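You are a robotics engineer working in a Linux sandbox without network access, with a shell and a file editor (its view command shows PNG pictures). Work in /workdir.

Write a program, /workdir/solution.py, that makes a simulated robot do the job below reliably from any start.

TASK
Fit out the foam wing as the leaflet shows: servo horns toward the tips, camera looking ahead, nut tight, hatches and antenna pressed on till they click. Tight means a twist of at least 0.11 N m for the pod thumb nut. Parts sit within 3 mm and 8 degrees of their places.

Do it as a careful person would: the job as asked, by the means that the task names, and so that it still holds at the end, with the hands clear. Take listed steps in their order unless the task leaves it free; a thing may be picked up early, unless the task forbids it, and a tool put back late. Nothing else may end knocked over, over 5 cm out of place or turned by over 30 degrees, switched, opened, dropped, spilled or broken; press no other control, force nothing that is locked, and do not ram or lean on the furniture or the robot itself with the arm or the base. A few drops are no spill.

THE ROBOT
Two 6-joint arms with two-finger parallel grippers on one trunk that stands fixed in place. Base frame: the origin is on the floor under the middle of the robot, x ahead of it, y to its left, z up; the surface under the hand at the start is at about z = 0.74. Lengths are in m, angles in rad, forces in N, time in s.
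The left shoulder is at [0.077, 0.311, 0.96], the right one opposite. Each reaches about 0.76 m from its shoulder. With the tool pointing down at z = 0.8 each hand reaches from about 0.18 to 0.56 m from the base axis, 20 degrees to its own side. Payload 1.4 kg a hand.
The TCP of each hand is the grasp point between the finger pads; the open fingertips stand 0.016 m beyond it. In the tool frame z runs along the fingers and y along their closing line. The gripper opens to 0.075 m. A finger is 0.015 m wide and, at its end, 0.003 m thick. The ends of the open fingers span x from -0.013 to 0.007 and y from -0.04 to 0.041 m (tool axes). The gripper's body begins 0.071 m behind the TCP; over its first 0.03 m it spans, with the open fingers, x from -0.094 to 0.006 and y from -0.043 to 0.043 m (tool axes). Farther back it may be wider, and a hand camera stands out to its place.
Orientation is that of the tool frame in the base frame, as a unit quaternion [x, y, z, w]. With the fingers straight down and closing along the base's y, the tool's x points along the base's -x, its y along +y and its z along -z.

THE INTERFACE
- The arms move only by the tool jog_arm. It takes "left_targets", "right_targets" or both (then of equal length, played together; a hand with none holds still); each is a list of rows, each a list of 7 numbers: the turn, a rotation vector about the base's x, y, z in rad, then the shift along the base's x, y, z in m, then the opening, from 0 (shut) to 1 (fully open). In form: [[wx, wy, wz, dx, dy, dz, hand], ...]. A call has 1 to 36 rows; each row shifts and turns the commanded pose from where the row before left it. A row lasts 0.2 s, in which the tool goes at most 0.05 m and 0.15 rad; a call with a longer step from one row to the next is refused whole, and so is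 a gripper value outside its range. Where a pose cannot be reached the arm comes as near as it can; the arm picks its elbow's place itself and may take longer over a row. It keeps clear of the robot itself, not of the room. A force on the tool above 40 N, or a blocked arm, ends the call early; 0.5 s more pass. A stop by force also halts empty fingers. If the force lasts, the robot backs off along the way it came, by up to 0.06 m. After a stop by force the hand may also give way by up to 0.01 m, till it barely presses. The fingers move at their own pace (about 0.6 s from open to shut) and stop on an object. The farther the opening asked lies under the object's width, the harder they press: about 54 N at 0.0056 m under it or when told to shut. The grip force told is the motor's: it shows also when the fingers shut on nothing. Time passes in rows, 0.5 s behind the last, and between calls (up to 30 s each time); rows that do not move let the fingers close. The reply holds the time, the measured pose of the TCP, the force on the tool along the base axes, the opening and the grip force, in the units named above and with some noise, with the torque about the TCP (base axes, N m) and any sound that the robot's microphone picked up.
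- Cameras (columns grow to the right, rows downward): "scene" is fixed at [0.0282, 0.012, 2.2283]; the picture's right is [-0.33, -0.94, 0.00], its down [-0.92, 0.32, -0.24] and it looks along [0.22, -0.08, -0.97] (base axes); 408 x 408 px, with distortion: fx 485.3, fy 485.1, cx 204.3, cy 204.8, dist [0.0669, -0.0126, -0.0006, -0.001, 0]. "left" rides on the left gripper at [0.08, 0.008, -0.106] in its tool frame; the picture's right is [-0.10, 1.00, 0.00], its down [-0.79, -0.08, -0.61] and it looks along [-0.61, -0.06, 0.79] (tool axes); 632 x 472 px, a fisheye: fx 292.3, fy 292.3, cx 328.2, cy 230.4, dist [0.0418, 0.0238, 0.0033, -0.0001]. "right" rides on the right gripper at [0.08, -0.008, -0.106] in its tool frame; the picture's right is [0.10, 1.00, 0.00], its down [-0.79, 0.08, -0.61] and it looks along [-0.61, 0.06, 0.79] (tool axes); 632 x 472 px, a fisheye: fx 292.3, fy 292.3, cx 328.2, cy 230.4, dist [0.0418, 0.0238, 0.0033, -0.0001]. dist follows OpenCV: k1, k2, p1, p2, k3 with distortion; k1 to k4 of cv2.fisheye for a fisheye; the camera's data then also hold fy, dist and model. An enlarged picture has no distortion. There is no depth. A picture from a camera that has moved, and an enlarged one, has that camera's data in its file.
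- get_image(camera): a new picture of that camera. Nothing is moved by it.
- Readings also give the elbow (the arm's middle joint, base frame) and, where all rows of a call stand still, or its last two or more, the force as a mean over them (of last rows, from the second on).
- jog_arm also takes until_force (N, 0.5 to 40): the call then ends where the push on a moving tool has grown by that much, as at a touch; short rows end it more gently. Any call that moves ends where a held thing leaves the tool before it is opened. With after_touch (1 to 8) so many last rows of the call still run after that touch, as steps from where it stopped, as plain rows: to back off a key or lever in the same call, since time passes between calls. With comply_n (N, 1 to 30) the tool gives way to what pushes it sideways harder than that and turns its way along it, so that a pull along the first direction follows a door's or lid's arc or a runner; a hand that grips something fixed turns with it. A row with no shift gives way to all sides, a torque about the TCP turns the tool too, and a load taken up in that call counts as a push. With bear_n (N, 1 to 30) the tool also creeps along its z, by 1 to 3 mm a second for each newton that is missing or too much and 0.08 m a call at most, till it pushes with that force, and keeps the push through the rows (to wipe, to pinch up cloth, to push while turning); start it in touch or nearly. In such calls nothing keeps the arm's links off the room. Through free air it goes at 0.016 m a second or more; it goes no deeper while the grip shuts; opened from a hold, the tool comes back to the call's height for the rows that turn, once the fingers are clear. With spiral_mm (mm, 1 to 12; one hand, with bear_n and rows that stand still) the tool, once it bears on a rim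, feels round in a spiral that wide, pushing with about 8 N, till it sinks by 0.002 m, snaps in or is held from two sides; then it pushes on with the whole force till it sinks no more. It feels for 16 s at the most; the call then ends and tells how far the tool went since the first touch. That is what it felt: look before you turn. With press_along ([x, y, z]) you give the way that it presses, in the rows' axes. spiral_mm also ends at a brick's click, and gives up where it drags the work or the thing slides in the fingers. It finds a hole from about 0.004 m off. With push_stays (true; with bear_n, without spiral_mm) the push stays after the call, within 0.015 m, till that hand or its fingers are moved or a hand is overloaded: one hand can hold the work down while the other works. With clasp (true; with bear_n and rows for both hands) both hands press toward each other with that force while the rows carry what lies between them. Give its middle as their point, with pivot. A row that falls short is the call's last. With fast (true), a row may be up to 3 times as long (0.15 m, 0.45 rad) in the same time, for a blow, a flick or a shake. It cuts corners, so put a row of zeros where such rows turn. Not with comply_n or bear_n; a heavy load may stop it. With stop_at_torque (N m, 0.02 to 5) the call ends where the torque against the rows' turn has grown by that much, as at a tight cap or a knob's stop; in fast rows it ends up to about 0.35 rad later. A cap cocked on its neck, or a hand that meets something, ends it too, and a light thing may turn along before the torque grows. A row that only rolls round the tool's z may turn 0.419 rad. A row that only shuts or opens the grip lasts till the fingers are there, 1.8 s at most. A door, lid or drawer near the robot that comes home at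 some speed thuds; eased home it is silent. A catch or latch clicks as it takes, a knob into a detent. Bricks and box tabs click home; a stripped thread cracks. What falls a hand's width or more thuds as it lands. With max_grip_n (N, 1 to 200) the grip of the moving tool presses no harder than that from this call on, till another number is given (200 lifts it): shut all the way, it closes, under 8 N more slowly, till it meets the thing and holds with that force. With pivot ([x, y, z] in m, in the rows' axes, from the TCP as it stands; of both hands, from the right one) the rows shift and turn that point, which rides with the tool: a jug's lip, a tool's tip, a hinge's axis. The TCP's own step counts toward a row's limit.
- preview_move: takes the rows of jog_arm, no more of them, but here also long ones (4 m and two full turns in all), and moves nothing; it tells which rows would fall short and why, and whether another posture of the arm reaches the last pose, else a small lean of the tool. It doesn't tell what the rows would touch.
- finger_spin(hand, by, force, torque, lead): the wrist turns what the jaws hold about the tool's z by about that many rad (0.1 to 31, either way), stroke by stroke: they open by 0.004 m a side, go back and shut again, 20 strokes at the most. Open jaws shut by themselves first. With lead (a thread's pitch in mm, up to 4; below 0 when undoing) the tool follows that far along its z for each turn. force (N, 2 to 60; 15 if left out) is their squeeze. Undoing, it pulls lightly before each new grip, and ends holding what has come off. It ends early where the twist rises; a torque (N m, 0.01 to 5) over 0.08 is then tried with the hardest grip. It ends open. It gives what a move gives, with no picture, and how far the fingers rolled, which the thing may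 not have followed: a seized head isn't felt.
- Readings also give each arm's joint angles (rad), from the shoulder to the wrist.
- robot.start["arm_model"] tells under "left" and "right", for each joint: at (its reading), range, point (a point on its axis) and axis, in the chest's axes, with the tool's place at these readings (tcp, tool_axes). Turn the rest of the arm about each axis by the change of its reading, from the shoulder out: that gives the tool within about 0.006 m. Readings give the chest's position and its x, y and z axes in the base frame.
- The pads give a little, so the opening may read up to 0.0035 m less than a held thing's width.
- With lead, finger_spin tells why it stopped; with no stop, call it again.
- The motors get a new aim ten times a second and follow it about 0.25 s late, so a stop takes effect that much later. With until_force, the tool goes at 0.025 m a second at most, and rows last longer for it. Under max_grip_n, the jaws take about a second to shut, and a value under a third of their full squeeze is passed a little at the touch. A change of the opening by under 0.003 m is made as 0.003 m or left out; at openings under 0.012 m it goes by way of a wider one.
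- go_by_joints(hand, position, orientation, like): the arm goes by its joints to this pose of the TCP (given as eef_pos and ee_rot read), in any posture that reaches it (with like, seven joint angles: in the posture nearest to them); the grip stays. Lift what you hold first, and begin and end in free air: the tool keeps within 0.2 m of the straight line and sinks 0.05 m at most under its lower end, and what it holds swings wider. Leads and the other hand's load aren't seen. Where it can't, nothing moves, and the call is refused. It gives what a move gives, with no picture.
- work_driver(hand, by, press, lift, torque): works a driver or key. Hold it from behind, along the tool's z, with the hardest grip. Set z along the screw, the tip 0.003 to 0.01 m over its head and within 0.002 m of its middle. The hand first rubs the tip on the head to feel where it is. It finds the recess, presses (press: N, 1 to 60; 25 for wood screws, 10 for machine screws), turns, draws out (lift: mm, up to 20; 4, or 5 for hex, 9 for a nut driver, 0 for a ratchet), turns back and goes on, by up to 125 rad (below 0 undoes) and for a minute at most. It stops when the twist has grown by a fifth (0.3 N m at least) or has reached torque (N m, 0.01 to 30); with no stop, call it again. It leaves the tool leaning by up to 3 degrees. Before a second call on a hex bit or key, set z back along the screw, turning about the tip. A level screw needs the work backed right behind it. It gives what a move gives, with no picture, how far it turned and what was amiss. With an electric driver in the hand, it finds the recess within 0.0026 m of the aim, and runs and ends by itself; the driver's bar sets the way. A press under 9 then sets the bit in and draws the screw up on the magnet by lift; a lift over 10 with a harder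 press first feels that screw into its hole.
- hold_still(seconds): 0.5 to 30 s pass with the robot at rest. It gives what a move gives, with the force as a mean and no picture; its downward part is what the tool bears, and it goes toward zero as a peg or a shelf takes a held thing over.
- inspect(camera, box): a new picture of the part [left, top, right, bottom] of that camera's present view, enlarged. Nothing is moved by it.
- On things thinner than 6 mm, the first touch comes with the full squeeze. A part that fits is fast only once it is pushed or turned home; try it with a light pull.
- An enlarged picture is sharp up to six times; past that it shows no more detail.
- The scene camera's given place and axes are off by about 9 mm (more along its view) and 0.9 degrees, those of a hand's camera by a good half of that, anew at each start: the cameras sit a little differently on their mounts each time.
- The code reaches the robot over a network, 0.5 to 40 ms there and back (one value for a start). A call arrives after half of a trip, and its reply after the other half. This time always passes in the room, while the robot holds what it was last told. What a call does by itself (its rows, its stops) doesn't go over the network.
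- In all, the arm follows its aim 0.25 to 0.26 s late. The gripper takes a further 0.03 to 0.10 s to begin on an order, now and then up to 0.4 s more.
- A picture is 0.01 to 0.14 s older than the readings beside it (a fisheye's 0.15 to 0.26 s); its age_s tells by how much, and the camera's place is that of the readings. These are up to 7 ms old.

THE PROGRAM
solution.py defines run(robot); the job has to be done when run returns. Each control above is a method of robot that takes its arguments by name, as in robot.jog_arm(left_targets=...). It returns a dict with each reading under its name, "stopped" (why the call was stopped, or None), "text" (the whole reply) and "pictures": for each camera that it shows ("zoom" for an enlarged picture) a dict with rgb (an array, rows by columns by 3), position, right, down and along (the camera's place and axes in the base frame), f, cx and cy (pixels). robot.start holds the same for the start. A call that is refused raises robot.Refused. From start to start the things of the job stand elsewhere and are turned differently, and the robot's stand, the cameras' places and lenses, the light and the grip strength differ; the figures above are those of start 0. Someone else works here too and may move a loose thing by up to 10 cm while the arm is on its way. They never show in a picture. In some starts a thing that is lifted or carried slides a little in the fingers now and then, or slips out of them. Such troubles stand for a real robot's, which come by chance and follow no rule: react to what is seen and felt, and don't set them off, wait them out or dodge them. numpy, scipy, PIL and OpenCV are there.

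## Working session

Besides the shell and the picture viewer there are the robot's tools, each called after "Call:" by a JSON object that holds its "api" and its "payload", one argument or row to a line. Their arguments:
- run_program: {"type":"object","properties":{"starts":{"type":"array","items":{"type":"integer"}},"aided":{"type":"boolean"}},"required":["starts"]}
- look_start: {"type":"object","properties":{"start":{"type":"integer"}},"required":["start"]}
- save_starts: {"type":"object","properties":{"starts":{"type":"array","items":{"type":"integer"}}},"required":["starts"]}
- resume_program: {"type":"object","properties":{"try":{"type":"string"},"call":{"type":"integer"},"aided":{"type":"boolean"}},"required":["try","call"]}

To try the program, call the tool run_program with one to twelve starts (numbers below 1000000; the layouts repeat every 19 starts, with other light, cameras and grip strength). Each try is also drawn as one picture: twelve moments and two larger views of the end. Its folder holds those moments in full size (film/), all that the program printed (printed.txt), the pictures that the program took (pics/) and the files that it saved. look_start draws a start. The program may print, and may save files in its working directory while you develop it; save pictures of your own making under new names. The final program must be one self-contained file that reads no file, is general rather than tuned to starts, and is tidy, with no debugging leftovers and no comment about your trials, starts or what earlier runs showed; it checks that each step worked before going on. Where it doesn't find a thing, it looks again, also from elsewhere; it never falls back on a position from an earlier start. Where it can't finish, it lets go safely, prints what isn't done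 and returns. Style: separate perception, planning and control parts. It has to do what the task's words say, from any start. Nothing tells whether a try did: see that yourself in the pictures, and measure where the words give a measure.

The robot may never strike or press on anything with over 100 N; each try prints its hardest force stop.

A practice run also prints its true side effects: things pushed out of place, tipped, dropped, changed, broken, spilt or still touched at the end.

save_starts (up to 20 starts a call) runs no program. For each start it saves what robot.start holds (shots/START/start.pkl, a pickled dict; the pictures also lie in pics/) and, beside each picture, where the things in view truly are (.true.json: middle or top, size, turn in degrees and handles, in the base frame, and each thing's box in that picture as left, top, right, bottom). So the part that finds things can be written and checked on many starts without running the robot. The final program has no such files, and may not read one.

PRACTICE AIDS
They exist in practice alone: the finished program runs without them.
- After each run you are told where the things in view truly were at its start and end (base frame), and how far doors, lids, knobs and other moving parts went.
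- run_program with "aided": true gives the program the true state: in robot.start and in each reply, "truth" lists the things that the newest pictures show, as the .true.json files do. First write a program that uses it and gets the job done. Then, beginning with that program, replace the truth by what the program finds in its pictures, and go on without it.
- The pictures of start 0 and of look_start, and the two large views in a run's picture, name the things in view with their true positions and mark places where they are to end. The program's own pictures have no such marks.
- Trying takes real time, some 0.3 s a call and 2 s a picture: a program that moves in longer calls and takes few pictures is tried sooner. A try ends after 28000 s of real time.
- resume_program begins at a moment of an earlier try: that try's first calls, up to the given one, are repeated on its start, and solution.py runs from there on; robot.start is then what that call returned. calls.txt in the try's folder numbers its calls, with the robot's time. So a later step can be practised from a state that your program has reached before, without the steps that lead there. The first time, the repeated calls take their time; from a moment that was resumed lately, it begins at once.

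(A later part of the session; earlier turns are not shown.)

```bash
cd /workdir; cat src/g_scene.py
```

```text
# ======================================================================================
# Perception: what is known of the scene
# ======================================================================================


@dataclass(eq=False)
class Part:
    name: str                   # of its kind
    bearer: str = None          # a hand, or the wing or tray that it lies on or near; None while it is not found
    frame: np.ndarray = None    # its pose in the bearer's frame
    score: float = 0.0          # how well it has been seen where it is
    seat: Seat = None           # where it has been put in
    lost_at: np.ndarray = None  # where it was last known to be
    taken_from: np.ndarray = None   # where it lay before it was picked up
    gripped: np.ndarray = None      # its pose in the tool's frame when it was picked up
    blank: list = field(default_factory=list)       # the directions of its faces that showed no lettering
    oriented: bool = False      # whether it is known which face has the lettering
    obscure: bool = False       # whether it has to be moved before that can be told
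    clicked: bool = False       # whether it was heard to click home
    in_doubt: bool = False      # whether it seems to have slipped in the fingers
    missed: int = 0             # how often the whole table was searched for it in vain
    askew: bool = False         # whether it has to be taken out of its seat again

    @property
    def kind(self):
        return KINDS[self.name]

    @property
    def lies(self):
        return self.bearer is not None and self.bearer not in HANDS


def camera_pose(shot):
    left, _, right = np.linalg.svd(np.array([shot["right"], shot["down"], shot["along"]], float).T)
    return pose(np.array(shot["position"]) * 1000, left @ right)


def tool_pose(reply, hand):
    return pose(np.array(reply[f"{hand}_eef_pos"]) * 1000, Rotation.from_quat(reply[f"{hand}_ee_rot"]).as_matrix())


PADS = shift(0, 0, TIP - 4)                     # where the fingers pinch a part
IN_PLANE = np.array([1, 0, 1, 0, 1, 0])         # the ways in which a part can slip between them
SLIPS = [np.array([x, 0, z, 0, angle * DEG, 0]) for x, z in ((0, 0), (0, 5), (-5, 0), (5, 0))
         for angle in (0, -12, 12, -25, 25, -40, 40)]


def slipped(frame, slip):
    return PADS @ from_step(slip) @ inv(PADS) @ frame


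def slip_between(frame, other):
    """The slip that takes a held part nearest to another pose in the tool's frame."""
    return as_step(inv(PADS) @ other @ inv(frame) @ PADS) * IN_PLANE


def held_doubt(frame, slide, swing):
    """The covariance of a held part's pose, to which the pads leave little freedom across them."""
    carry = adjoint(inv(frame) @ PADS)
    return carry @ spread((slide, 0.6, slide), (0.6, swing, 0.6)) @ carry.T


def nearest_symmetry(kind, frame, other):
    """The turn of a part in one pose that brings it nearest to another pose."""
    return min(kind.symmetries, key=lambda symmetry: gap(frame @ symmetry, other)[1])


def misfit(kind, seat, frame):
    """How a part with this pose in the wing lies off its seat, as a step in the wing's axes."""
    home = seat.frame @ nearest_symmetry(kind, seat.frame, frame)
    foot = np.r_[0, 0, 0 if frame[2, 2] > 0 else kind.shape.high[2]]
    return np.r_[apply(frame, foot) - apply(home, foot), rotvec(frame @ inv(home))]


def standing_out(part, points):
    """How far some points of a part in a seat lie over their places."""
    home = part.seat.frame @ nearest_symmetry(part.kind, part.seat.frame, part.frame)
    return (apply(part.frame, points) - apply(home, points))[:, 2]


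def sits_well(part):
    """Whether a part is down in its seat.  One that lies level in a pocket cannot but be on the floor."""
    off = misfit(part.kind, part.seat, part.frame)
    level = part.seat.fit == "pocket" and np.linalg.norm(off[3:5]) < 5 * DEG and off[2] < 3.3
    return (level or standing_out(part, part.kind.shape.corners).max() < 2.3) and np.linalg.norm(off[:2]) < 2


def ways_to_sit(kind, seat, home, eye):
    """The (pose, covariance) in which a part may be found in its seat, and then stuck on the way there."""
    low, high = kind.shape.low, kind.shape.high
    if seat.fit == "thread":
        yield from ((shift(0, 0, height) @ home, spread((0.2, 0.2, 3), 0.3)) for height in (0.5, 4))
        return
    yield home, resting_doubt(kind, home, 0.6, 1, 2, 2)
    stuck = [shift(0, 0, share * seat.rim) @ home for share in (0.5, 1)]
    if seat.fit == "pocket":
        sight = eye - home[:3, 3]
        stuck += [shift(*aside, seat.rim) @ home for aside in [seat.rim * sight[:2] / sight[2], *circle(0, 0, 0, 6, 8)[:, :2]]]
    elif seat.kind == "spar":
        stuck += [home @ shift(aside, 0, 0) @ shift(*seat.rim * home[2, :3]) for aside in (-8, -4, 4, 8)]
    for foot, axis in (((low[0], 0, 0), -Y), ((high[0], 0, 0), Y), ((0, low[1], 0), X), ((0, high[1], 0), -X)):
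        angles = np.minimum(np.array([1, 0.5]) * seat.rim / np.abs(np.cross(axis, Z) @ (high - low)), 0.5)
        stuck += [home @ shift(*foot) @ turn(axis, angle) @ shift(*-np.array(foot)) for angle in angles]
    yield from ((frame, resting_doubt(kind, frame, 1.5, 2, 2, 4)) for frame in stuck)


class Scene:
    """Where the wing, the trays, the leaflet and the parts are."""

    def __init__(self, calibration, nominal_mounts):
        self.calibration, self.nominal_mounts = calibration, nominal_mounts
        self.parts = [Part(seat.kind) for seat in SEATS]
        self.balance = {}
        self.leaflet = None
        self.wing_seen = False      # whether the latest view bore out the wing's place

    @property
    def wing(self):
        return self.calibration.place("wing")

    def where(self, part):
        return self.calibration.place(part.bearer) @ part.frame

    def lay(self, part, frame):
        """Notes that a part lies in this pose."""
        middle = apply(frame, part.kind.shape.middle)
        on_wing = self.floor(middle) > TABLE + TRAY_FLOOR or not self.trays()
        part.bearer = "wing" if on_wing else min(self.trays(), key=lambda pair: gap(pair[1], frame)[0])[0].name
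        part.frame = inv(self.calibration.place(part.bearer)) @ frame

    def lose(self, part, point):
        part.bearer, part.seat, part.score, part.lost_at = None, None, 0.0, point

    def load(self, hand):
        return next((part for part in self.parts if part.bearer == hand), None)

    def occupant(self, seat):
        return next((part for part in self.parts if part.seat is seat), None)

    def lying(self, *left_out):
        """The (shape, pose) of the parts that lie about or sit in the wing."""
        return [(part.kind.shape, self.where(part)) for part in self.parts if part.lies and part not in left_out]

    def trays(self):
        return [(tray, self.calibration.place(tray.name)) for tray in TRAYS.values() if tray.name in self.calibration.known]

    def holders(self):
        """The kinds of part that the trays have holders for, each with its pose there."""
        return [(name, place @ frame) for tray, place in self.trays() for name, frame in tray.holders]

    def holder_of(self, part):
        """The pose that a tray's holder gives a part that stands in it, or None."""
        frame = self.where(part)
        places = [place @ nearest_symmetry(part.kind, place, frame) for name, place in self.holders() if name == part.name]
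        return next((place for place in places if max(gap(place, frame) * np.array([1, 40])) < 7), None)

    def empty_holders(self):
        return [(name, frame) for name, frame in self.holders() if all(gap(other, frame)[0] > 12 for _, other in self.lying())]

    def presume(self, parts):
        """Takes those of some parts that have not been seen to stand in their holders."""
        for name, frame in self.empty_holders():
            if part := next((part for part in parts if part.name == name and not part.lies), None):
                self.lay(part, frame)

    def furniture(self):
        """The (shape, pose) of all that is not a part."""
        things = [(SHELF, np.eye(4))] + [(tray.body, frame) for tray, frame in self.trays()]
        things += [(WING_BODY, self.wing)] if "wing" in self.calibration.known else []
        return things + ([(LEAFLET, self.leaflet)] if self.leaflet is not None else [])

    def floor(self, point):
        """The height of what a part near this point would lie on."""
        for _, frame in self.trays():
            if np.all(np.abs(apply(inv(frame), point)[:2]) < TRAY.high[:2]):
                return TABLE + TRAY_FLOOR
        things = [(WING_BODY, self.wing)] + [(part.kind.shape, self.where(part)) for part in self.parts
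                                             if part.seat and not part.kind.slender]
        depths = [shape.entries(apply(inv(frame), (*point[:2], TABLE + 100)), -frame[2:3, :3]).min() for shape, frame in things]
        return TABLE + 100 - min(*depths, 100)

    def ground(self, point, eye):
        """The height of what a part would lie on that is seen toward this point."""
        floor = self.floor(point)
        return self.floor(eye + (point - eye) * (floor + 8 - eye[2]) / (point[2] - eye[2]))

    def blockers(self, point, radius, *left_out):
        """The (shape, pose, margin) of what may hide the things around a point."""
        shelf = [(SHELF, np.eye(4), 3)] if point[0] - radius < SHELF.high[0] + 30 else []
        return shelf + [(shape, frame, 1) for shape, frame in self.lying(*left_out)
                        if np.linalg.norm(apply(frame, shape.middle) - point) < radius + shape.extent]

    def observe(self, hand, shots, opening, others):
        """Makes a view of a hand's pictures and corrects the calibration by the wing and the trays in it.
        `others` are the (shape, pose) of the other arm."""
        read = camera_pose(shots[-1]) @ inv(self.nominal_mounts[hand])
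        self.calibration.travel(hand, read)
        camera = self.calibration.camera(hand, read)
        blockers = [(fingers(round(opening)), inv(self.calibration.mounts[hand]), 1)]
        blockers += [(shape, inv(camera) @ frame, 3) for shape, frame in others if (inv(camera) @ frame)[2, 3] > 60]
        view = View([Picture(shot, self.balance.get(hand, (1, 1, 1))) for shot in shots], camera, blockers, hand, read)
        if part := self.load(hand):
            self.follow_load(view, part)
        self.wing_seen = "wing" in self.calibration.known and self.register(view, "wing", WING)
        for tray, frame in self.trays():
            if np.linalg.norm((frame - view.camera)[:2, 3]) < 270:      # from farther off, its rim is too fine
                self.register(view, tray.name, TRAY)
        return view

    def register(self, view, name, shape):
        """Fits the wing or a tray about where it is thought to be; tells whether it is there."""
        frame = self.calibration.place(name)
        doubt = 4 * self.calibration.doubt(view.hand, view.read, frame, name) + spread(1, 0.3)
        error = math.sqrt(np.trace(doubt[:3, :3]) + np.trace(doubt[3:, 3:]) * 100 ** 2)
        blockers = self.blockers(frame[:3, 3], shape.extent)
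        fit = view.fit(shape, frame, doubt, [reach for reach in (12, 6) if reach < 1.5 * error] + [3, 1.5, 1], blockers)
        for offset in ((0, 0, 0), (14, 0, 0), (-14, 0, 0), (0, 14, 0), (0, -14, 0), (0, 0, 12), (0, 0, -12)):
            if fit.seen > 200 and fit.support < 0.64:
                wider = doubt + spread((8, 8, 3), (0.5, 0.5, 3))
                other = view.fit(shape, frame @ shift(*offset), wider, (12, 6, 3, 1.5, 1), blockers, frame)
                fit = other if other.seen > 200 and other.support > fit.support + 0.05 else fit
        if fit.seen < 120 or fit.support < 0.6:
            return False
        self.calibration.learn(view.hand, view.read, name, inv(view.camera) @ fit.frame, fit.information)
        view.camera = self.calibration.camera(view.hand, view.read)
        return True

    def find_anew(self, view, name, side=0):
        """Searches a view for the wing, or for a tray on one side of it, without regard to where it was."""
        shape = WING if name == "wing" else TRAY
        frame, _ = search_wing(view) if name == "wing" else search_tray(view, self.wing, side)
        fit = view.fit(shape, frame, spread(20, 5), (18, 12, 6, 3, 1.5), self.blockers(frame[:3, 3], shape.extent))
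        if fit.seen < 500 or fit.support < 0.6 or name != "wing" and abs(fit.frame[2, 3] - TABLE) > 18:
            return False
        if name not in self.calibration.known:
            self.calibration.put(name, fit.frame)
        self.calibration.learn(view.hand, view.read, name, inv(view.camera) @ fit.frame, fit.information)
        view.camera = self.calibration.camera(view.hand, view.read)
        self.wing_seen |= name == "wing"
        return True

    def follow_load(self, view, part):
        """Measures how a hand holds its part."""
        mount = self.calibration.mount(view.hand)
        blockers = view.blockers + [(WING_BODY, inv(view.camera) @ self.wing, -1)]

        def fit_from(slip, slide, swing, reaches):
            guess = slipped(part.gripped, slip_between(part.gripped, part.frame) + slip)
            return fit_shape(view.pictures, part.kind.shape, inv(mount) @ guess, held_doubt(guess, slide, swing), reaches, blockers)

        def merit(fit):
            slip = slip_between(part.frame, mount @ fit.frame)
            return fit.support - 0.01 * np.linalg.norm(slip[:3]) - 0.002 * abs(slip[4]) / DEG

        fit = fit_from(np.zeros(6), *((0.4, 0.7) if part.kind.slender else (1.5, 3)), (2.5, 1.2, 0.7))
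        lowest = min(apply(view.camera @ fit.frame, part.kind.shape.corners), key=lambda corner: corner[2])
        if fit.support < part.score - 0.06 and not part.kind.thin and lowest[2] > self.floor(lowest) + 3:
            others = [fit_from(slip, 3, 8, (4, 2.5, 1.2, 0.7)) for slip in SLIPS]
            other = max((other for other in others if other.seen > 0.7 * fit.seen), key=merit, default=fit)
            part.in_doubt |= fit.support < 0.4 or merit(other) > merit(fit) + 0.02
            fit = other if merit(other) > merit(fit) + 0.02 else fit
        part.score = fit.support
        if fit.support > 0.4:
            part.frame = mount @ fit.frame
        view.blockers.append((part.kind.shape, inv(mount) @ part.frame, 1.5))

    def watch_load(self, view, part, tool, slack=0.0):
        """Measures from the side how far a part in the other hand has slipped; gives its pose if it showed.
        `slack` is how far, in mm, the two arms may be at odds."""
        view = View(view.pictures, view.camera, [entry for entry in view.blockers if entry[0] is not part.kind.shape])
        blockers = self.blockers(tool[:3, 3], 120) + [(WING_BODY, self.wing, -1)]
        best = Fit(None, None)
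        for guess in [part.frame] + [slipped(part.gripped, slip) for slip in SLIPS]:
            doubt = held_doubt(guess, 3, 6) + spread(slack, 0.4 * slack)
            fit = view.fit(part.kind.shape, tool @ guess, doubt, (5 + slack, 3, 1.5, 0.8), blockers)
            best = fit if fit.support > best.support + 0.03 else best
            if best.support > 0.75:
                break
        if best.support < 0.5:
            return None
        part.frame = slipped(part.frame, slip_between(part.frame, inv(tool) @ best.frame))
        part.in_doubt, part.score = False, 0.0
        return best.frame

    def locate(self, view, part, slack=16):
        """Finds a lying part anew near where it is thought to be; tells whether it is there."""
        kind, before = part.kind, self.where(part)
        point = apply(before, kind.spot)
        rest = view.behind(self.lying(part, *[other for other in self.parts if not other.seat]))
        score, frame = settle_on_edges(rest, kind, grounded(kind, before, self.floor(point), view.camera[:3, 3]))
        stands = score > LIKELY and part.kind.thin and gap(frame, before)[0] < 7 and self.holder_of(part) is not None
        if not stands and (score < max(CERTAIN, part.score - 0.03) or not part.oriented):
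            other = identify(rest, kind, point, self.floor(point), slack, thorough=True)
            score, frame = other if other[0] > score + 0.02 else (score, frame)
        if score < LIKELY:
            return False
        self.take_in(view, part, score, frame)
        self.read_lettering(view, part)
        return True

    def finds(self, view, part):
        """Measures a part where it is thought to be, in a seat or not; tells whether it is there."""
        return self.check_seat(view, part) if part.seat else self.locate(view, part)

    def right(self, part):
        """Takes a fin that leans in a socket or a holder to stand upright, as a grip will make it."""
        if part.seat and sits_well(part):
            part.frame = shift(0, 0, misfit(part.kind, part.seat, part.frame)[2]) @ part.seat.frame
        if (frame := self.holder_of(part)) is not None:
            self.lay(part, frame)

    def review(self, view, part):
        """Corrects the poses of the loose parts around a part."""
        for other in self.parts:
            if other.lies and other is not part and not other.seat and gap(self.where(other), self.where(part))[0] < 130:
                frame, seen = self.where(other), view.behind(self.lying(other))
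                if seen.colours(apply(frame, other.kind.shape.corners)[None])[1].mean() > 0.7:
                    score, frame = settle_on_edges(seen, other.kind, frame)
                    if score > SURE:
                        self.lay(other, frame)

    def take_in(self, view, part, score, frame):
        """Notes a part's pose.  Of the poses that look alike, it keeps the one that it has had, if any."""
        kind = part.kind
        frame = grounded(kind, frame, min(self.floor(frame[:3, 3]), TABLE + TRAY_FLOOR) - 1.5, view.camera[:3, 3], 0)
        alike = [frame @ a @ b for a in kind.lookalikes for b in kind.symmetries] if part.lies else []
        same = [other for other in alike if max(gap(other, self.where(part)) * np.array([1, 60])) < 15]
        if same:
            frame = min(same, key=lambda other: gap(other, self.where(part))[1])
        else:
            part.blank, part.oriented = [], False
        part.score = score
        self.lay(part, frame)

    def read_lettering(self, view, part):
        """Tells from a close view which of the poses that look alike is the true one, as far as it shows."""
        if not part.kind.lettering:
            part.oriented = True
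            return
        frames = [self.where(part) @ other for other in part.kind.lookalikes]
        view = view.behind(self.lying(part))
        contrasts = [lettering_contrast(view, part.kind, frame) for frame in frames]
        if part.oriented and (contrasts[0] is None or contrasts[0] >= PRINT):
            return
        part.blank += [frame[:3, 2] for frame, contrast in zip(frames, contrasts) if contrast is not None and contrast < PRINT]
        printed = [frame for frame, contrast in zip(frames, contrasts) if contrast is not None and contrast >= PRINT]
        left = printed or [frame for frame in frames if all(frame[:3, 2] @ other < 0.8 for other in part.blank)] or frames[:1]
        self.lay(part, max(left, key=lambda frame: frame[2, 2]))
        part.oriented = len(left) == 1

    def check_seat(self, view, part):
        """Measures how a part lies at its seat; tells whether it is there."""
        kind, seat = part.kind, part.seat
        home = self.wing @ seat.frame @ nearest_symmetry(kind, seat.frame, part.frame)
        blockers, best, lead = self.blockers(home[:3, 3], 80, part) + [(WING_BODY, self.wing, -1.0)], None, 0.0
        ceiling = 0.7 if part.name == "spar" else 1     # its empty slot looks just like it
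        for number, (guess, doubt) in enumerate(ways_to_sit(kind, seat, home, view.camera[:3, 3])):
            fit = view.fit(kind.shape, guess, doubt, (2.5, 1.5, 0.8), blockers)
            sunk = apply(inv(home) @ fit.frame, kind.centre)[2] < kind.centre[2] - 2.5
            if fit.support > lead and fit.seen > 20 and (seat.fit == "thread" or not sunk):
                best, lead = fit, fit.support + 0.03 if number else min(fit.support + 0.1, ceiling)
            if lead > 0.9:
                break
        if best is None or best.support < 0.4 or colour_score(view, kind, best.frame) < 0.1:
            return False
        part.frame, part.score = inv(self.wing) @ best.frame, best.support
        return True

    def raised_ends(self, view, seat):
        """The sides (1 for the left, -1 for the right) on which the spar stands out of its slot, as a view
        across the slot shows by the black on the foam beside it; None if the view does not tell."""
        ends = []
        for side in (1, -1):
            x, y = np.meshgrid(seat.frame[0, 3] + np.outer((1, -1), np.arange(5.4, 16, 2.4)).ravel(), side * np.arange(66, 106, 2.0))
            colours, shown = view.colours(apply(self.wing, np.stack([x, y, wing_top(x, y)], -1)))
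            brightness, rows = colour_features(colours)[0], shown.all(1)
            if rows.mean() < 0.3:
                return None
            ends += [side] * int(np.mean(brightness[rows].min(1) < np.percentile(brightness[rows], 75) - 0.95) > 0.5)
        return ends

    def search(self, view, parts, around):
        """Looks for parts in a view: in the trays' holders first, then wherever their colours show,
        beginning near the point `around`."""
        for name, frame in self.empty_holders():
            if part := min((part for part in parts if part.name == name), key=lambda part: part.score, default=None):
                score, found = settle_on_edges(view, part.kind, frame, self.blockers(frame[:3, 3], 200))
                if gap(found, frame)[0] < 6 and score + 0.15 > max(LIKELY, part.score):
                    self.take_in(view, part, score + 0.15, found)
        grid = table_grid(TABLE + 14, 2.0)
        features, shown = top_view(view, TABLE + 14, 2.0)
        shown &= table_outline((features, shown))
        favour = 1 / (1 + (np.linalg.norm(grid[..., :2] - around[:2], axis=-1) / 220) ** 4)
        for part in sorted(parts, key=lambda part: part.kind.colour in ("black", "white", "gold")):
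            if part.score > SURE:
                continue
            rest, spotted = self.views_for(view, part)
            top = features, shown & spotted.unblocked(apply(inv(view.camera), grid))
            for spot in colour_spots(top, 2.0, part.kind, favour, 4 if part.lost_at is None else 7):
                point = np.r_[spot, TABLE + 14]
                score, frame = identify(rest, part.kind, point, self.ground(point, view.camera[:3, 3]), max(9, 0.2 * part.kind.spot_size[2]))
                if score > max(LIKELY, part.score) and not (part.name == "spar" and self.is_near(frame, SEATS[0])):
                    self.take_in(view, part, score, frame)
                if part.score > SURE:
                    break

    def views_for(self, view, part):
        """The view less what may be mistaken for a part, and the same less all else that has its colour.
        A part that has been lost may have fallen on the wing or on another part."""
        colour, strayed = part.kind.colour, part.lost_at is not None
        others = [(other.kind.shape, self.where(other)) for other in self.parts if other.lies and other is not part
                  and (other.seat or other.score >= SURE) and (other.kind.colour == colour or not strayed)]
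        rest = view.behind(others + ([(LEAFLET, self.leaflet)] if self.leaflet is not None else []))
        marks = [(TRAY_LABEL, frame) for _, frame in self.trays()] if colour == "white" else []
        if not strayed or colour in WING_MARKS:
            marks.append((WING_MARKS[colour] if strayed else WING_BODY, self.wing))
        return rest, rest.behind(marks)

    def is_near(self, frame, seat):
        """Whether a part in this pose lies in a seat or at its mouth."""
        off = misfit(KINDS[seat.kind], seat, inv(self.wing) @ frame)
        return np.linalg.norm(off[:2]) < 7 and np.linalg.norm(off[3:]) < 25 * DEG

    def fell_into(self, view, part, seat):
        """Tells whether a part that has left the fingers has ended in a seat, and notes it if so."""
        home = self.wing @ seat.frame
        if part.name == "spar" or not (self.is_near(self.where(part), seat) if part.lies else math.dist(part.lost_at[:2], home[:2, 3]) < 40):
            return False
        trial = replace(part, bearer="wing", frame=seat.frame, seat=seat)
        if self.check_seat(view, trial) and trial.score > 0.6 and colour_score(view, part.kind, self.where(trial)) > 0.3:
            part.bearer, part.frame, part.seat, part.score = "wing", trial.frame, seat, trial.score
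        return part.seat is seat
```

```bash
cd /workdir; cat src/j_arm.py; grep -n "def route" -A62 src/i_plan.py
```

```text
# ======================================================================================
# Control: the arms and their cameras
# ======================================================================================


BLOCKED = 10.0      # N


class Trouble(Exception):
    """A step did not work as planned."""


class Slip(Trouble):
    """A part has left the fingers."""


class Rig:
    """The robot, with what is known of it and of the scene."""

    def __init__(self, robot):
        self.robot, self.reply, self.clicks = robot, robot.start, 0
        chest = np.array(robot.start["chest position"])
        kinematics = {hand: Kinematics(robot.start["arm_model"][hand], chest) for hand in HANDS}
        mounts = {hand: inv(tool_pose(robot.start, hand)) @ camera_pose(robot.start["pictures"][hand]) for hand in HANDS}
        self.calibration = Calibration(kinematics, dict(mounts), ["wing"] + [tray.name for tray in TRAYS.values()])
        self.scene = Scene(self.calibration, mounts)
        self.planner = Planner(self.scene)
        self.arms = {hand: Arm(self, hand, Picture(robot.start["pictures"][hand])) for hand in HANDS}

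    def call(self, control, **arguments):
        try:
            reply = getattr(self.robot, control)(**arguments)
        except self.robot.Refused as refusal:
            raise Trouble(f"{control} was refused: {refusal}") from refusal
        if "left_eef_pos" in reply:
            self.reply = reply
        self.clicks += any("heard" in line and ("click" in line or "snap" in line) for line in reply["text"].splitlines())
        return reply


class Arm:
    """One arm.  Poses are true ones; the calibration turns them into what the motors read."""
    ROW_SHIFT, ROW_TURN, MOST_ROWS = 45.0, 0.14, 36

    def __init__(self, rig, hand, lens):
        self.rig, self.hand, self.lens = rig, hand, lens
        self.opening = FULL_OPENING     # as last asked for
        self.grip_width = 0.0           # of what the fingers hold

    @property
    def other(self):
        return next(arm for arm in self.rig.arms.values() if arm is not self)

    @property
    def read(self):
        return tool_pose(self.rig.reply, self.hand)

    @property
    def tool(self):
        return self.rig.calibration.tool(self.hand, self.read)

    @property
    def width(self):
        return 1000 * self.rig.reply[f"{self.hand}_gripper_width"]

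    @property
    def force(self):
        return np.array(self.rig.reply[f"{self.hand}_contact_force"])

    def as_obstacles(self):
        part = self.rig.scene.load(self.hand)
        load = [(part.kind.shape, self.tool @ part.frame)] if part else []
        return arm_obstacles(self.rig.calibration.kinematics[self.hand], self.tool, self.width) + load

    def jog(self, steps, **options):
        """Sends steps (shift, rotation vector) as rows; tells why they were stopped, if they were."""
        rows = [[*map(float, step[3:]), *(float(value) / 1000 for value in step[:3]), self.opening / FULL_OPENING] for step in steps]
        for first in range(0, len(rows), self.MOST_ROWS):
            reply = self.rig.call("jog_arm", **{f"{self.hand}_targets": rows[first:first + self.MOST_ROWS]}, **options)
            self.mind_load()
            if reply["stopped"]:
                return reply["stopped"]
        return None

    def mind_load(self):
        part = self.rig.scene.load(self.hand)
        if part and self.width < max(0.4 * self.grip_width, self.grip_width - 12):
            self.rig.scene.lose(part, self.tool[:3, 3])
            raise Slip(f"the {part.name} slipped out of the fingers")

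    def steps_through(self, tools, stride, swing):
        """Even steps from where the arm is through a list of poses."""
        reads = np.array([self.read, *self.rig.calibration.reading(self.hand, np.array(tools))])
        turns = Rotation.from_matrix(reads[:, :3, :3])
        effort = np.maximum(np.linalg.norm(np.diff(reads[:, :3, 3], axis=0), axis=1) / stride,
                            (turns[1:] * turns[:-1].inv()).magnitude() / swing)
        along = np.r_[0, np.cumsum(effort + 1e-6)]
        marks = np.linspace(0, along[-1], math.ceil(along[-1]) + 1)
        places, turns = np.c_[[np.interp(marks, along, column) for column in reads[:, :3, 3].T]].T, Slerp(along, turns)(marks)
        return np.c_[np.diff(places, axis=0), (turns[1:] * turns[:-1].inv()).as_rotvec()]

    def move(self, *tools, stride=ROW_SHIFT, swing=ROW_TURN, **options):
        return self.jog(self.steps_through(tools, stride, swing), **options)

    def settle(self, tool, tolerance):
        """Corrects the arm's place until the fingertips are within a tolerance of where they should be."""
        for _ in range(3):
            distance, angle = gap(self.tool @ shift(0, 0, TIP), tool @ shift(0, 0, TIP))
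            if distance < tolerance and angle < 0.02 * tolerance or np.linalg.norm(self.force) > BLOCKED:
                break
            self.move(tool)

    def route(self, goal):
        return self.rig.planner.route(self.hand, self.tool, goal, max(self.width, self.opening), self.other.as_obstacles())

    def travel(self, goal):
        """Goes to a pose by a route that is clear of everything."""
        if max(gap(self.tool, goal) * np.array([1, 100])) < 4:
            return
        route = self.route(goal)
        if route is None:
            raise Trouble(f"there is no free way for the {self.hand} arm")
        stopped = self.move(*route)
        if stopped or max(gap(self.tool, goal) * np.array([1, 100])) > 25:
            raise Trouble(f"the {self.hand} arm did not arrive: {stopped or 'it fell short'}")

    def park(self):
        if gap(self.tool, goal := self.rig.planner.parking(self.hand))[0] > 20:
            self.travel(goal)

    def set_opening(self, opening, **options):
        self.opening = float(np.clip(opening, 0, FULL_OPENING))
        self.jog([np.zeros(6)], **options)

    def press_down(self, force):
        """Presses straight down until the force is reached; tells whether something clicked."""
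        clicks = self.rig.clicks
        self.jog([np.r_[0, 0, -5, 0, 0, 0]] * math.ceil(force * 0.6 + 2), until_force=force)
        self.rig.calibration.shake(self.hand)
        return self.rig.clicks > clicks

    def feel_in(self, force):
        """Feels a held part onto its post and presses it; tells whether something clicked."""
        clicks = self.rig.clicks
        self.jog([np.zeros(6)] * 8, bear_n=force, spiral_mm=3)
        self.press_down(2)
        return self.rig.clicks > clicks

    def rolls(self, way, tool=None):
        return self.rig.planner.rolls(self.hand, self.tool if tool is None else tool, way, self.width, self.other.as_obstacles())

    def shoot(self, *focuses):
        """A picture, and an enlarged one of each (point, radius)."""
        time.sleep(0.35)        # pictures are older than the readings
        shots = [self.rig.call("get_image", camera=self.hand)["pictures"][self.hand]]
        back = inv(self.rig.calibration.camera(self.hand, self.read))
        for point, radius in focuses:
            local = apply(back, point)
            if self.lens.holds(local):
                half = int(np.clip(radius / self.lens.pixel_size(local), 53, 200))
                centre = np.clip(self.lens.project(local), half, self.lens.size - half).astype(int)
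                box = [*(centre - half).tolist(), *(centre + half).tolist()]
                shots.insert(0, self.rig.call("inspect", camera=self.hand, box=box)["pictures"]["zoom"])
        return shots

    def look(self, *focuses):
        return self.rig.scene.observe(self.hand, self.shoot(*focuses), self.width, self.other.as_obstacles())

    def look_at(self, point, distance, focuses, used=(), ways=DOWN):
        """Goes to where the camera sees a point well and looks; gives None if there is no such place."""
        others = self.other.as_obstacles()
        self.opening = self.opening if self.rig.scene.load(self.hand) else FULL_OPENING
        choices = [self.rig.planner.viewpoint(self.hand, point, distance * farther, others, used, ways) + (farther,)
                   for farther in (1, 1.25, 1.6, 2)]
        for _, tool, _ in sorted(choices, key=lambda choice: choice[0] + 2.5 * choice[2]):
            if tool is not None and self.route(tool) is not None:
                self.travel(tool)
                return self.look(*focuses)
        return None

    def rise(self, height, way=Z):
        goal = shift(*height * way) @ self.tool
        for _ in range(3):
            self.move(goal, stride=15)
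            if (goal - self.tool)[:3, 3] @ way < 12:
                break
580:    def route(self, hand, start, goal, opening, others):
581-        """Poses that lead a hand and its load from start to goal clear of everything, or None."""
582-        kinematics, part = self.calibration.kinematics[hand], self.scene.load(hand)
583-        obstacles, load = self.obstacles().plus(others), part and (part.kind.shape, part.frame)
584-        ends = kinematics.angles(np.array([start, goal]))
585-        choices = [ends[:0]]
586-        for level in (TABLE + 110, TABLE + 160, TABLE + 220):
587-            lifted = np.array([shift(0, 0, max(level - end[2, 3], 0)) @ end for end in (start, goal)])
588-            choices.append(np.clip(kinematics.angles(lifted), *(kinematics.limits + (0.08, -0.08)).T))
589-        hub = kinematics.angles(shift(*kinematics.base + (340, 0, 0)) @ DOWNWARD)
590-        hubs = np.where([True, False, False, False, False, True], ends, hub)
591-        choices += [np.array([choices[2][0], *hubs, choices[2][1]]), hubs]
592-        best = (-np.inf, None)
593-        for vias in choices:
594-            corners = np.vstack([ends[0], vias, ends[1]])
595-            angles = np.vstack([corners[:1]] + [np.linspace(a, b, math.ceil(np.abs(b - a).max() / 0.05) + 1)[1:]
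596-                                                for a, b in zip(corners, corners[1:])])
597-            tools = kinematics.tool(angles)
598-            room = obstacles.room_for_arm(kinematics, tools, opening, CRUISE_ROOM, load)
599-            along = np.r_[0, np.cumsum(np.linalg.norm(np.diff(tools[:, :3, 3], axis=0), axis=1))]
600-            needed = np.minimum(min(room[0], 0.6 * room[0]) + 0.15 * along, 0.6 * room[-1] + 0.15 * (along[-1] - along))
601-            spare = (room - np.minimum(needed, CRUISE_ROOM - 1)).min()
602-            if spare >= 0:
603-                return np.array([*tools[1:-1], goal])
604-            if room.min() >= min(room[0], room[-1], 6) and spare > best[0]:
605-                best = spare, np.array([*tools[1:-1], goal])
606-        return best[1]
607-
608-    def viewpoint(self, hand, target, distance, others, used=(), ways=DOWN):
609-        """A pose from which the hand's camera sees a point, about along one of the given directions and
610-        unlike the views used so far."""
611-        kinematics, mount = self.calibration.kinematics[hand], self.calibration.mounts[hand]
612-        bearing = math.atan2(*(target - kinematics.base)[1::-1])
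613-        tools, costs = [], []
614-        for swing, pitch, slant in itertools.product(np.arange(-125, 126, 25), (-80, -60, -40, -20, 0, 15), (20, 40)):
615-            rotation = (turn(Z, bearing + swing * DEG) @ turn(Y, pitch * DEG) @ DOWNWARD)[:3, :3]
616-            sight = rotation @ (-math.sin(slant * DEG), 0, math.cos(slant * DEG))
617-            tools.append(pose(target - distance * sight - rotation @ mount[:3, 3], rotation))
618-            alike = max((math.exp(-(np.linalg.norm(sight - other) / 0.45) ** 2) for other in used), default=0)
619-            costs.append(4 * (1 - max(sight @ way for way in ways)) + abs(swing) / 250 + abs(pitch) / 100 + 3 * alike)
620-        tools, part = np.array(tools), self.scene.load(hand)
621-        room = self.obstacles().plus(others).room_for_arm(kinematics, tools, FULL_OPENING, CRUISE_ROOM,
622-                                                          part and (part.kind.shape, part.frame))
623-        costs = np.where((self.calibration.margin(hand, tools) > 0.1) & (room >= CRUISE_ROOM), costs, np.inf)
624-        return (costs.min(), tools[costs.argmin()]) if np.isfinite(costs.min()) else (np.inf, None)
625-
626-    def hemmed_in(self, hand, tool, opening):
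627-        part = self.scene.load(hand)
628-        load = part and (part.kind.shape, part.frame)
629-        return self.obstacles().room_for_arm(self.calibration.kinematics[hand], tool, opening, 12, load) < 12
630-
631-    def parking(self, hand):
632-        """Where a hand waits, out of the other's way."""
633-        return shift(*self.calibration.kinematics[hand].base) @ turn(Z, SIDE[hand] * 45 * DEG) @ shift(290, 0, 0) @ DOWNWARD
634-
635-
```

```bash
cd /workdir; source env.sh; cat env.sh; B 034_start122 60 80 40 '' 220; ls runs/034_start122/cp | head -20; cat lib/rp.py
```

```text
export OMP_NUM_THREADS=1 OPENBLAS_NUM_THREADS=1 MALLOC_TRIM_THRESHOLD_=1000000000 MALLOC_MMAP_THRESHOLD_=1000000000 PYTHONPATH=/workdir/lib:/workdir:$PYTHONPATH
cd /workdir
L () 
{ 
    awk -F'[][ ]' -v a=$2 -v b=$3 '$2>=a && $2<=b' runs/$1/log.txt | grep -E "${4:-.}" | sed -e 's/-> ([^)]*)//' | cut -c1-${5:-190}
}
L() { awk -v a=$2 -v b=$3 '{n=substr($1,2)+0; if(n>=a&&n<=b) print}' /workdir/runs/$1/log.txt | grep -E "${4:-.}" | cut -c1-${5:-170}; }
B() { L $1 $2 $3 "${5:-NOTE|INJECT|search|plan|locate|SEAT|watch}" 200 | sed 's/oriented/or/;s/ tilt / t/g;s/ head / h/g;s/ open / o/g;s/ short / s/g;s/ tip.*//;s/plan [0-9.]*s/plan/;s/locate [0-9.]*s/loc/;s/search [0-9]*s/srch/;s/ [0-9]*s\]/]/;s/ yaw / y/;s/TRUE/T/' | cut -c1-${6:-125} | head -${4:-25}; }
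[70] watch True (-3.3 -0.0 1.1 | 0.0 2.9 0.0) all (0.8 3.3 -2.1 | -0.1 -0.3 -2.9)
[76] NOTE there is no free way for the right arm
[76] NOTE there is no free way for the right arm
[76] NOTE there is no free way for the right arm
[76] NOTE there is no free way for the right arm
[76] NOTE there is no free way for the right arm
[76] NOTE there is no free way for the right arm
[76] NOTE there is no free way for the right arm
[76] NOTE there is no free way for the right arm
[76] NOTE there is no free way for the right arm
[76] NOTE there is no free way for the right arm
[76] NOTE there is no free way for the right arm
[76] NOTE there is no free way for the right arm
[76] NOTE there is no free way for the right arm
[76] NOTE there is no free way for the right arm
[76] NOTE there is no free way for the right arm
[76] NOTE there is no free way for the right arm
[76] NOTE there is no free way for the right arm
[76] NOTE there is no free way for the right arm
[76] NOTE there is no free way for the right arm
[76] NOTE there is no free way for the right arm
[76] NOTE there is no free way for the right arm
[76] NOTE there is no free way for the right arm
[76] NOTE there is no free way for the right arm
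[76] NOTE there is no free way for the right arm
[76] NOTE there is no free way for the right arm
[76] NOTE there is no free way for the right arm
[76] NOTE there is no free way for the right arm
[76] NOTE there is no free way for the right arm
[76] NOTE there is no free way for the right arm
[76] NOTE there is no free way for the right arm
[76] NOTE there is no free way for the right arm
[76] NOTE there is no free way for the right arm
[76] NOTE there is no free way for the right arm
[76] NOTE there is no free way for the right arm
[76] NOTE there is no free way for the right arm
[76] NOTE there is no free way for the right arm
[76] NOTE there is no free way for the right arm
[76] NOTE there is no free way for the right arm
[76] NOTE there is no free way for the right arm
0020_spar.pkl
0076_end.pkl
0076_right_fin.pkl
"""offline replay of an observation"""
from cal import *
import core
def load_obs(run,call):
    a,b=run.split('_'); scene,hand,shots,opening,others=pickle.load(open(f'/workdir/runs/{a}_start{b}/obs/{call:04d}.pkl','rb'))
    for s in shots: s['rgb']=np.ascontiguousarray(cv2.imdecode(s['rgb'],1)[...,::-1])
    for p in scene.parts:
        if p.seat: p.seat=next(s for s in SEATS if s.name==p.seat.name)
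    return scene,hand,shots,opening,others
def replay(run,call):
    scene,*rest=load_obs(run,call); return scene,scene.observe(*rest)
def part(scene,name): return next(p for p in scene.parts if p.name==name)
def f6(s): return '('+' '.join(f'{x:.1f}' for x in s[:3])+' | '+' '.join(f'{x/DEG:.1f}' for x in s[3:])+')'
```

```bash
cd /workdir; grep -n "def by_way_of_hand" -A75 src/i_plan.py; cat src/h_arm.py | sed -n 95,175p
```

```text
294:    def by_way_of_hand(self, part, seat, sources, limit):
295-        """A carry that only picks a part up, for the other hand to take it over."""
296-        best = Carry(limit)
297-        for source in sources:
298-            targets, picks = self.ends_for(part, other_hand(source.hand), seat), []
299-            for number in np.argsort(source.bound)[:16]:
300-                costs, holds = source.rate(number)
301-                costs = costs + source.families[number].costs
302-                picks += [(costs[index], holds[index]) for index in np.argsort(costs)[:2]]
303-            for cost, hold in sorted(picks, key=lambda pair: pair[0])[:4]:
304-                if cost + (4 if best.take else 1) < best.cost:
305-                    onward = self.take_over(part.kind, inv(hold.symmetry @ hold.grasp), hold.width, targets, best.cost - cost)
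306-                    best = cheapest([best, Carry(cost + onward.cost, hold)])
307-        return Carry(best.cost + self.HANDOVER, best.take) if best.take else Carry()
308-
309-    def ends_for(self, part, hand, seat):
310-        """The sites at which a hand can leave a part that is bound for a seat, each with a cost."""
311-        seats = [seat] + [other for other in self.free_sockets() if part.name == "fin" and other is not seat]
312-        return [(Site(self, hand, part.kind, grasp_families(part.name), self.scene.wing @ end.frame, self.obstacles(part), False, end),
313-                 self.DETOUR * (end is not seat)) for end in seats]
314-
315-    def take_over(self, kind, held, width, targets, limit=np.inf):
316-        """The cheapest carry, under a limit, to one of some sites of a part that the other hand has in the
317-        pose `held` in its tool."""
318-        aloft, best = shift(0, 0, 2 * TABLE), Carry(limit)
319-        giver = Obstacles([(fingers(round(width + 5)), aloft), (HAND_BACK, aloft)])
320-        ways = np.array([shift(*share * STAND_OFF[:3, 3]) for share in (0, 0.4, 1)])
321-        for target, extra in targets:
322-            bounds = target.bound + extra + [family.costs[0] for family in target.families]
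323-            for number, symmetry in itertools.product(np.argsort(bounds)[:12], kind.symmetries[::math.ceil(len(kind.symmetries) / 8)]):
324-                if bounds[number] + 0.5 >= best.cost:
325-                    break
326-                family, tools = target.families[number], held @ symmetry @ target.families[number].tools
327-                costs, opening = target.rate(number)[0] + family.costs + extra, min(family.width + 16, FULL_OPENING)
328-                if (hopeful := costs + 0.5 < best.cost).any():
329-                    spheres = hand_spheres(opening - 8)
330-                    room = giver.room(carried(aloft @ tools[hopeful, None] @ ways, spheres[:, :3]), spheres[:, 3], 16).min(1)
331-                    costs[hopeful] += np.where(room > 5, (16 - room) ** 2 / 50, np.inf)
332-                if costs[index := costs.argmin()] + 0.5 < best.cost:
333-                    cost, offer = self.offer(target.hand, apply(held, kind.centre), tools[index], opening)
334-                    hold = Hold(target.hand, offer @ held, symmetry, family.tools[index], family.width, opening, np.eye(4), 0)
335-                    best = cheapest([best, Carry(costs[index] + cost, hold, target.rate(number)[1][index], target.seat)])
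336-        return best if best.take else Carry()
337-
338-    def offer(self, taker, centre, tool, opening):
339-        """The (cost, pose) of a tool that holds a part out to the taker.  The part's centre and the taker's
340-        tool are given in its frame."""
341-        giver, offers, obstacles = other_hand(taker), shift(*MEETING) @ OFFERS @ shift(*-centre), self.obstacles()
342-        kinematics, ways = self.calibration.kinematics, np.array([np.eye(4), STAND_OFF])
343-        offers = offers[kinematics[taker].margin(kinematics[taker].angles(offers @ tool)) > 0.15]
344-        margin = np.minimum(self.calibration.margin(giver, offers[:, None] @ ways), self.calibration.margin(taker, (offers @ tool)[:, None] @ ways))
345-        costs = 20 * np.maximum(0.5 - margin.min(1), 0) ** 2 + self.misgivings(taker, offers @ tool)
346-        for number in np.argsort(costs)[:12]:
347-            offer = offers[number]
348-            links = obstacles.plus(arm_obstacles(kinematics[giver], offer, 0)[2:])
349-            if margin[number].min() > 0.15 and min(obstacles.room_for_arm(kinematics[giver], offer @ ways, 40, 20).min(),
350-                                                   links.room_for_arm(kinematics[taker], offer @ tool @ ways, opening, 20).min()) >= 20:
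351-                return costs[number], offer
352-        return np.inf, np.eye(4)
353-
354-    def still_fits(self, part, hold):
355-        """A planned hold, moved to where the part has now been seen; None if the fingers have no room there."""
356-        frame = self.scene.where(part)
357-        frame = frame @ nearest_symmetry(part.kind, frame, hold.frame)
358-        moved = replace(hold, frame=frame)
359-        sweep = raised(moved.tool, RAISES, way_out(moved.tool))
360-        room = self.obstacles(part).room_for_arm(self.calibration.kinematics[hold.hand], sweep, hold.opening, 4).min()
361-        distance, angle = gap(frame, hold.frame)
362-        reached = self.calibration.margin(hold.hand, moved.tool) > LEAST_MARGIN / 2
363-        return moved if distance < 15 and angle < 12 * DEG and reached and room > hold.least_room - 0.8 else None
364-
365-    def leaving(self, part, width, frame, obstacles, seat=None):
366-        """The (cost, hold) with which a part, as it is now held, can be left in a pose."""
367-        family = Grasps(inv(part.frame)[None], np.zeros(1), width)
368-        costs, holds = Site(self, part.bearer, part.kind, [family], frame, obstacles, False, seat, -0.5).rate(0)
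369-        return costs[0], holds[0]
    """Rows of (x, y, z, radius) in the tool's frame that cover the fingers, the gripper and its camera,
    the more amply the farther from the fingertips."""
    sections, rows = np.array(FINGER_SECTIONS)[::-1].T, []
    for z in (16, 14.5, 12, 9, 5, 0, -5, -12, -20, -30, -42, -55, -66):
        back, inner, outer = (np.interp(z, sections[0], column) for column in sections[1:])
        for x in np.linspace(back, 4 if z == TIP else 5.6, math.ceil((5.6 - back) / (3.5 if z >= 5 else 9)) + 1):
            rows += [(x, sign * (opening / 2 + y), z, 0) for y in (inner, outer) for sign in (1, -1)]
    rows += [(x, y, -84, 20) for x in (-80, -56, -32, -8) for y in (-30, 0, 30)]
    rows += [(-44, 0, z, 42) for z in (-125, -160)] + [(82, y, -123, 17) for y in (-13, 13)] + [(x, 0, -128, 16) for x in (45, 10)]
    rows = np.array(rows)
    rows[:, 3] += 0.035 * np.maximum(np.hypot(rows[:, 0], rows[:, 2] - TIP) - 35, 0)
    return rows


HAND_CORNERS = np.array([(x, y * side, z) for side in (1, -1) for x, y, z in (
    (5.6, 24, -14), (5.6, 41, -55), (-70, 37, -45), (-90, 41, -60), (4, 43, -95), (-94, 43, -95), (-44, 38, -140), (96, 14, -119))])


def room_to_shelf(tools):
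    """How far a half-open hand is from the robot's own trunk; 50 stands for far."""
    room, near = np.full(tools.shape[:-2], 50.0), np.asarray(tools[..., 0, 3] < 345)
    points = carried(tools[near], HAND_CORNERS)[:, :, None]
    beyond = np.maximum([solid.low for solid in SHELF.solids] - points, points - [solid.high for solid in SHELF.solids])
    room[near] = np.linalg.norm(np.maximum(beyond, 0), axis=-1).min((1, 2))
    return room


def carried(tools, points):
    """Points of the tool's frame in the base frame, for a stack of poses."""
    return points @ np.swapaxes(tools[..., :3, :3], -1, -2) + tools[..., None, :3, 3]


def arm_obstacles(kinematics, tool, opening):
    """An arm as a list of (shape, pose)."""
    links = kinematics.links(tool)
    centres = [*links, *np.linspace(kinematics.base, links[0], 4, endpoint=False)]
    return [(fingers(round(opening)), tool), (HAND_BACK, tool)] + [(LINK, shift(*centre)) for centre in centres]


HAND_BACK = Shape([box(-82, -6, -38, 38, -200, -101, "black"), box(-6, 112, -24, 24, -150, -92, "black")], spacing=1000)
LINK = Shape([lathe([(44, -72), (75, -31), (75, 31), (44, 72)], "black", sides=8)], spacing=1000)


class Obstacles:
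    """The table and some shapes on or over it."""

    def __init__(self, things):
        self.things = list(things)

    def plus(self, things):
        return Obstacles(self.things + list(things))

    def room(self, centres, radii, enough):
        """For each set of spheres in a stack, the least gap to anything, up to `enough`."""
        points, radii = centres.reshape(-1, 3), np.broadcast_to(radii, centres.shape[:-1]).ravel()
        room = np.minimum(points[:, 2] - radii - TABLE, enough)
        low, high = points - (radii + enough)[:, None], points + (radii + enough)[:, None]
        lowest, highest = low.min(0), high.max(0)
        for shape, frame in self.things:
            corners = apply(frame, shape.corners)
            if np.any(corners.min(0) > highest) or np.any(corners.max(0) < lowest):
                continue
            near = np.flatnonzero(low[:, 2] < corners[:, 2].max())
            near = near[np.all((low[near] < corners.max(0)) & (high[near] > corners.min(0)), 1)]
            local = apply(inv(frame), points[near])
            for solid in shape.solids:
                outside = np.maximum(solid.low - local, local - solid.high).max(1)
                close = np.flatnonzero(outside - radii[near] < room[near])
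                distance = np.maximum((local[close] @ solid.normals.T - solid.offsets).max(1), outside[close])
                room[near[close]] = np.minimum(room[near[close]], distance - radii[near[close]])
        return room.reshape(centres.shape[:-1]).min(-1)

    def room_for_arm(self, kinematics, tools, opening, enough, load=None):
        """The same for an arm in a stack of poses; `load` is the (shape, pose in the tool) of what it holds."""
        spheres = hand_spheres(round(opening, 1))
        if load:
            spheres = np.vstack([spheres, np.pad(apply(load[1], load[0].skin), ((0, 0), (0, 1)))])
        centres = np.concatenate([carried(tools, spheres[:, :3]), kinematics.links(tools)], -2)
        return self.room(centres, np.r_[spheres[:, 3], [LINK_RADIUS] * 6], enough)
```

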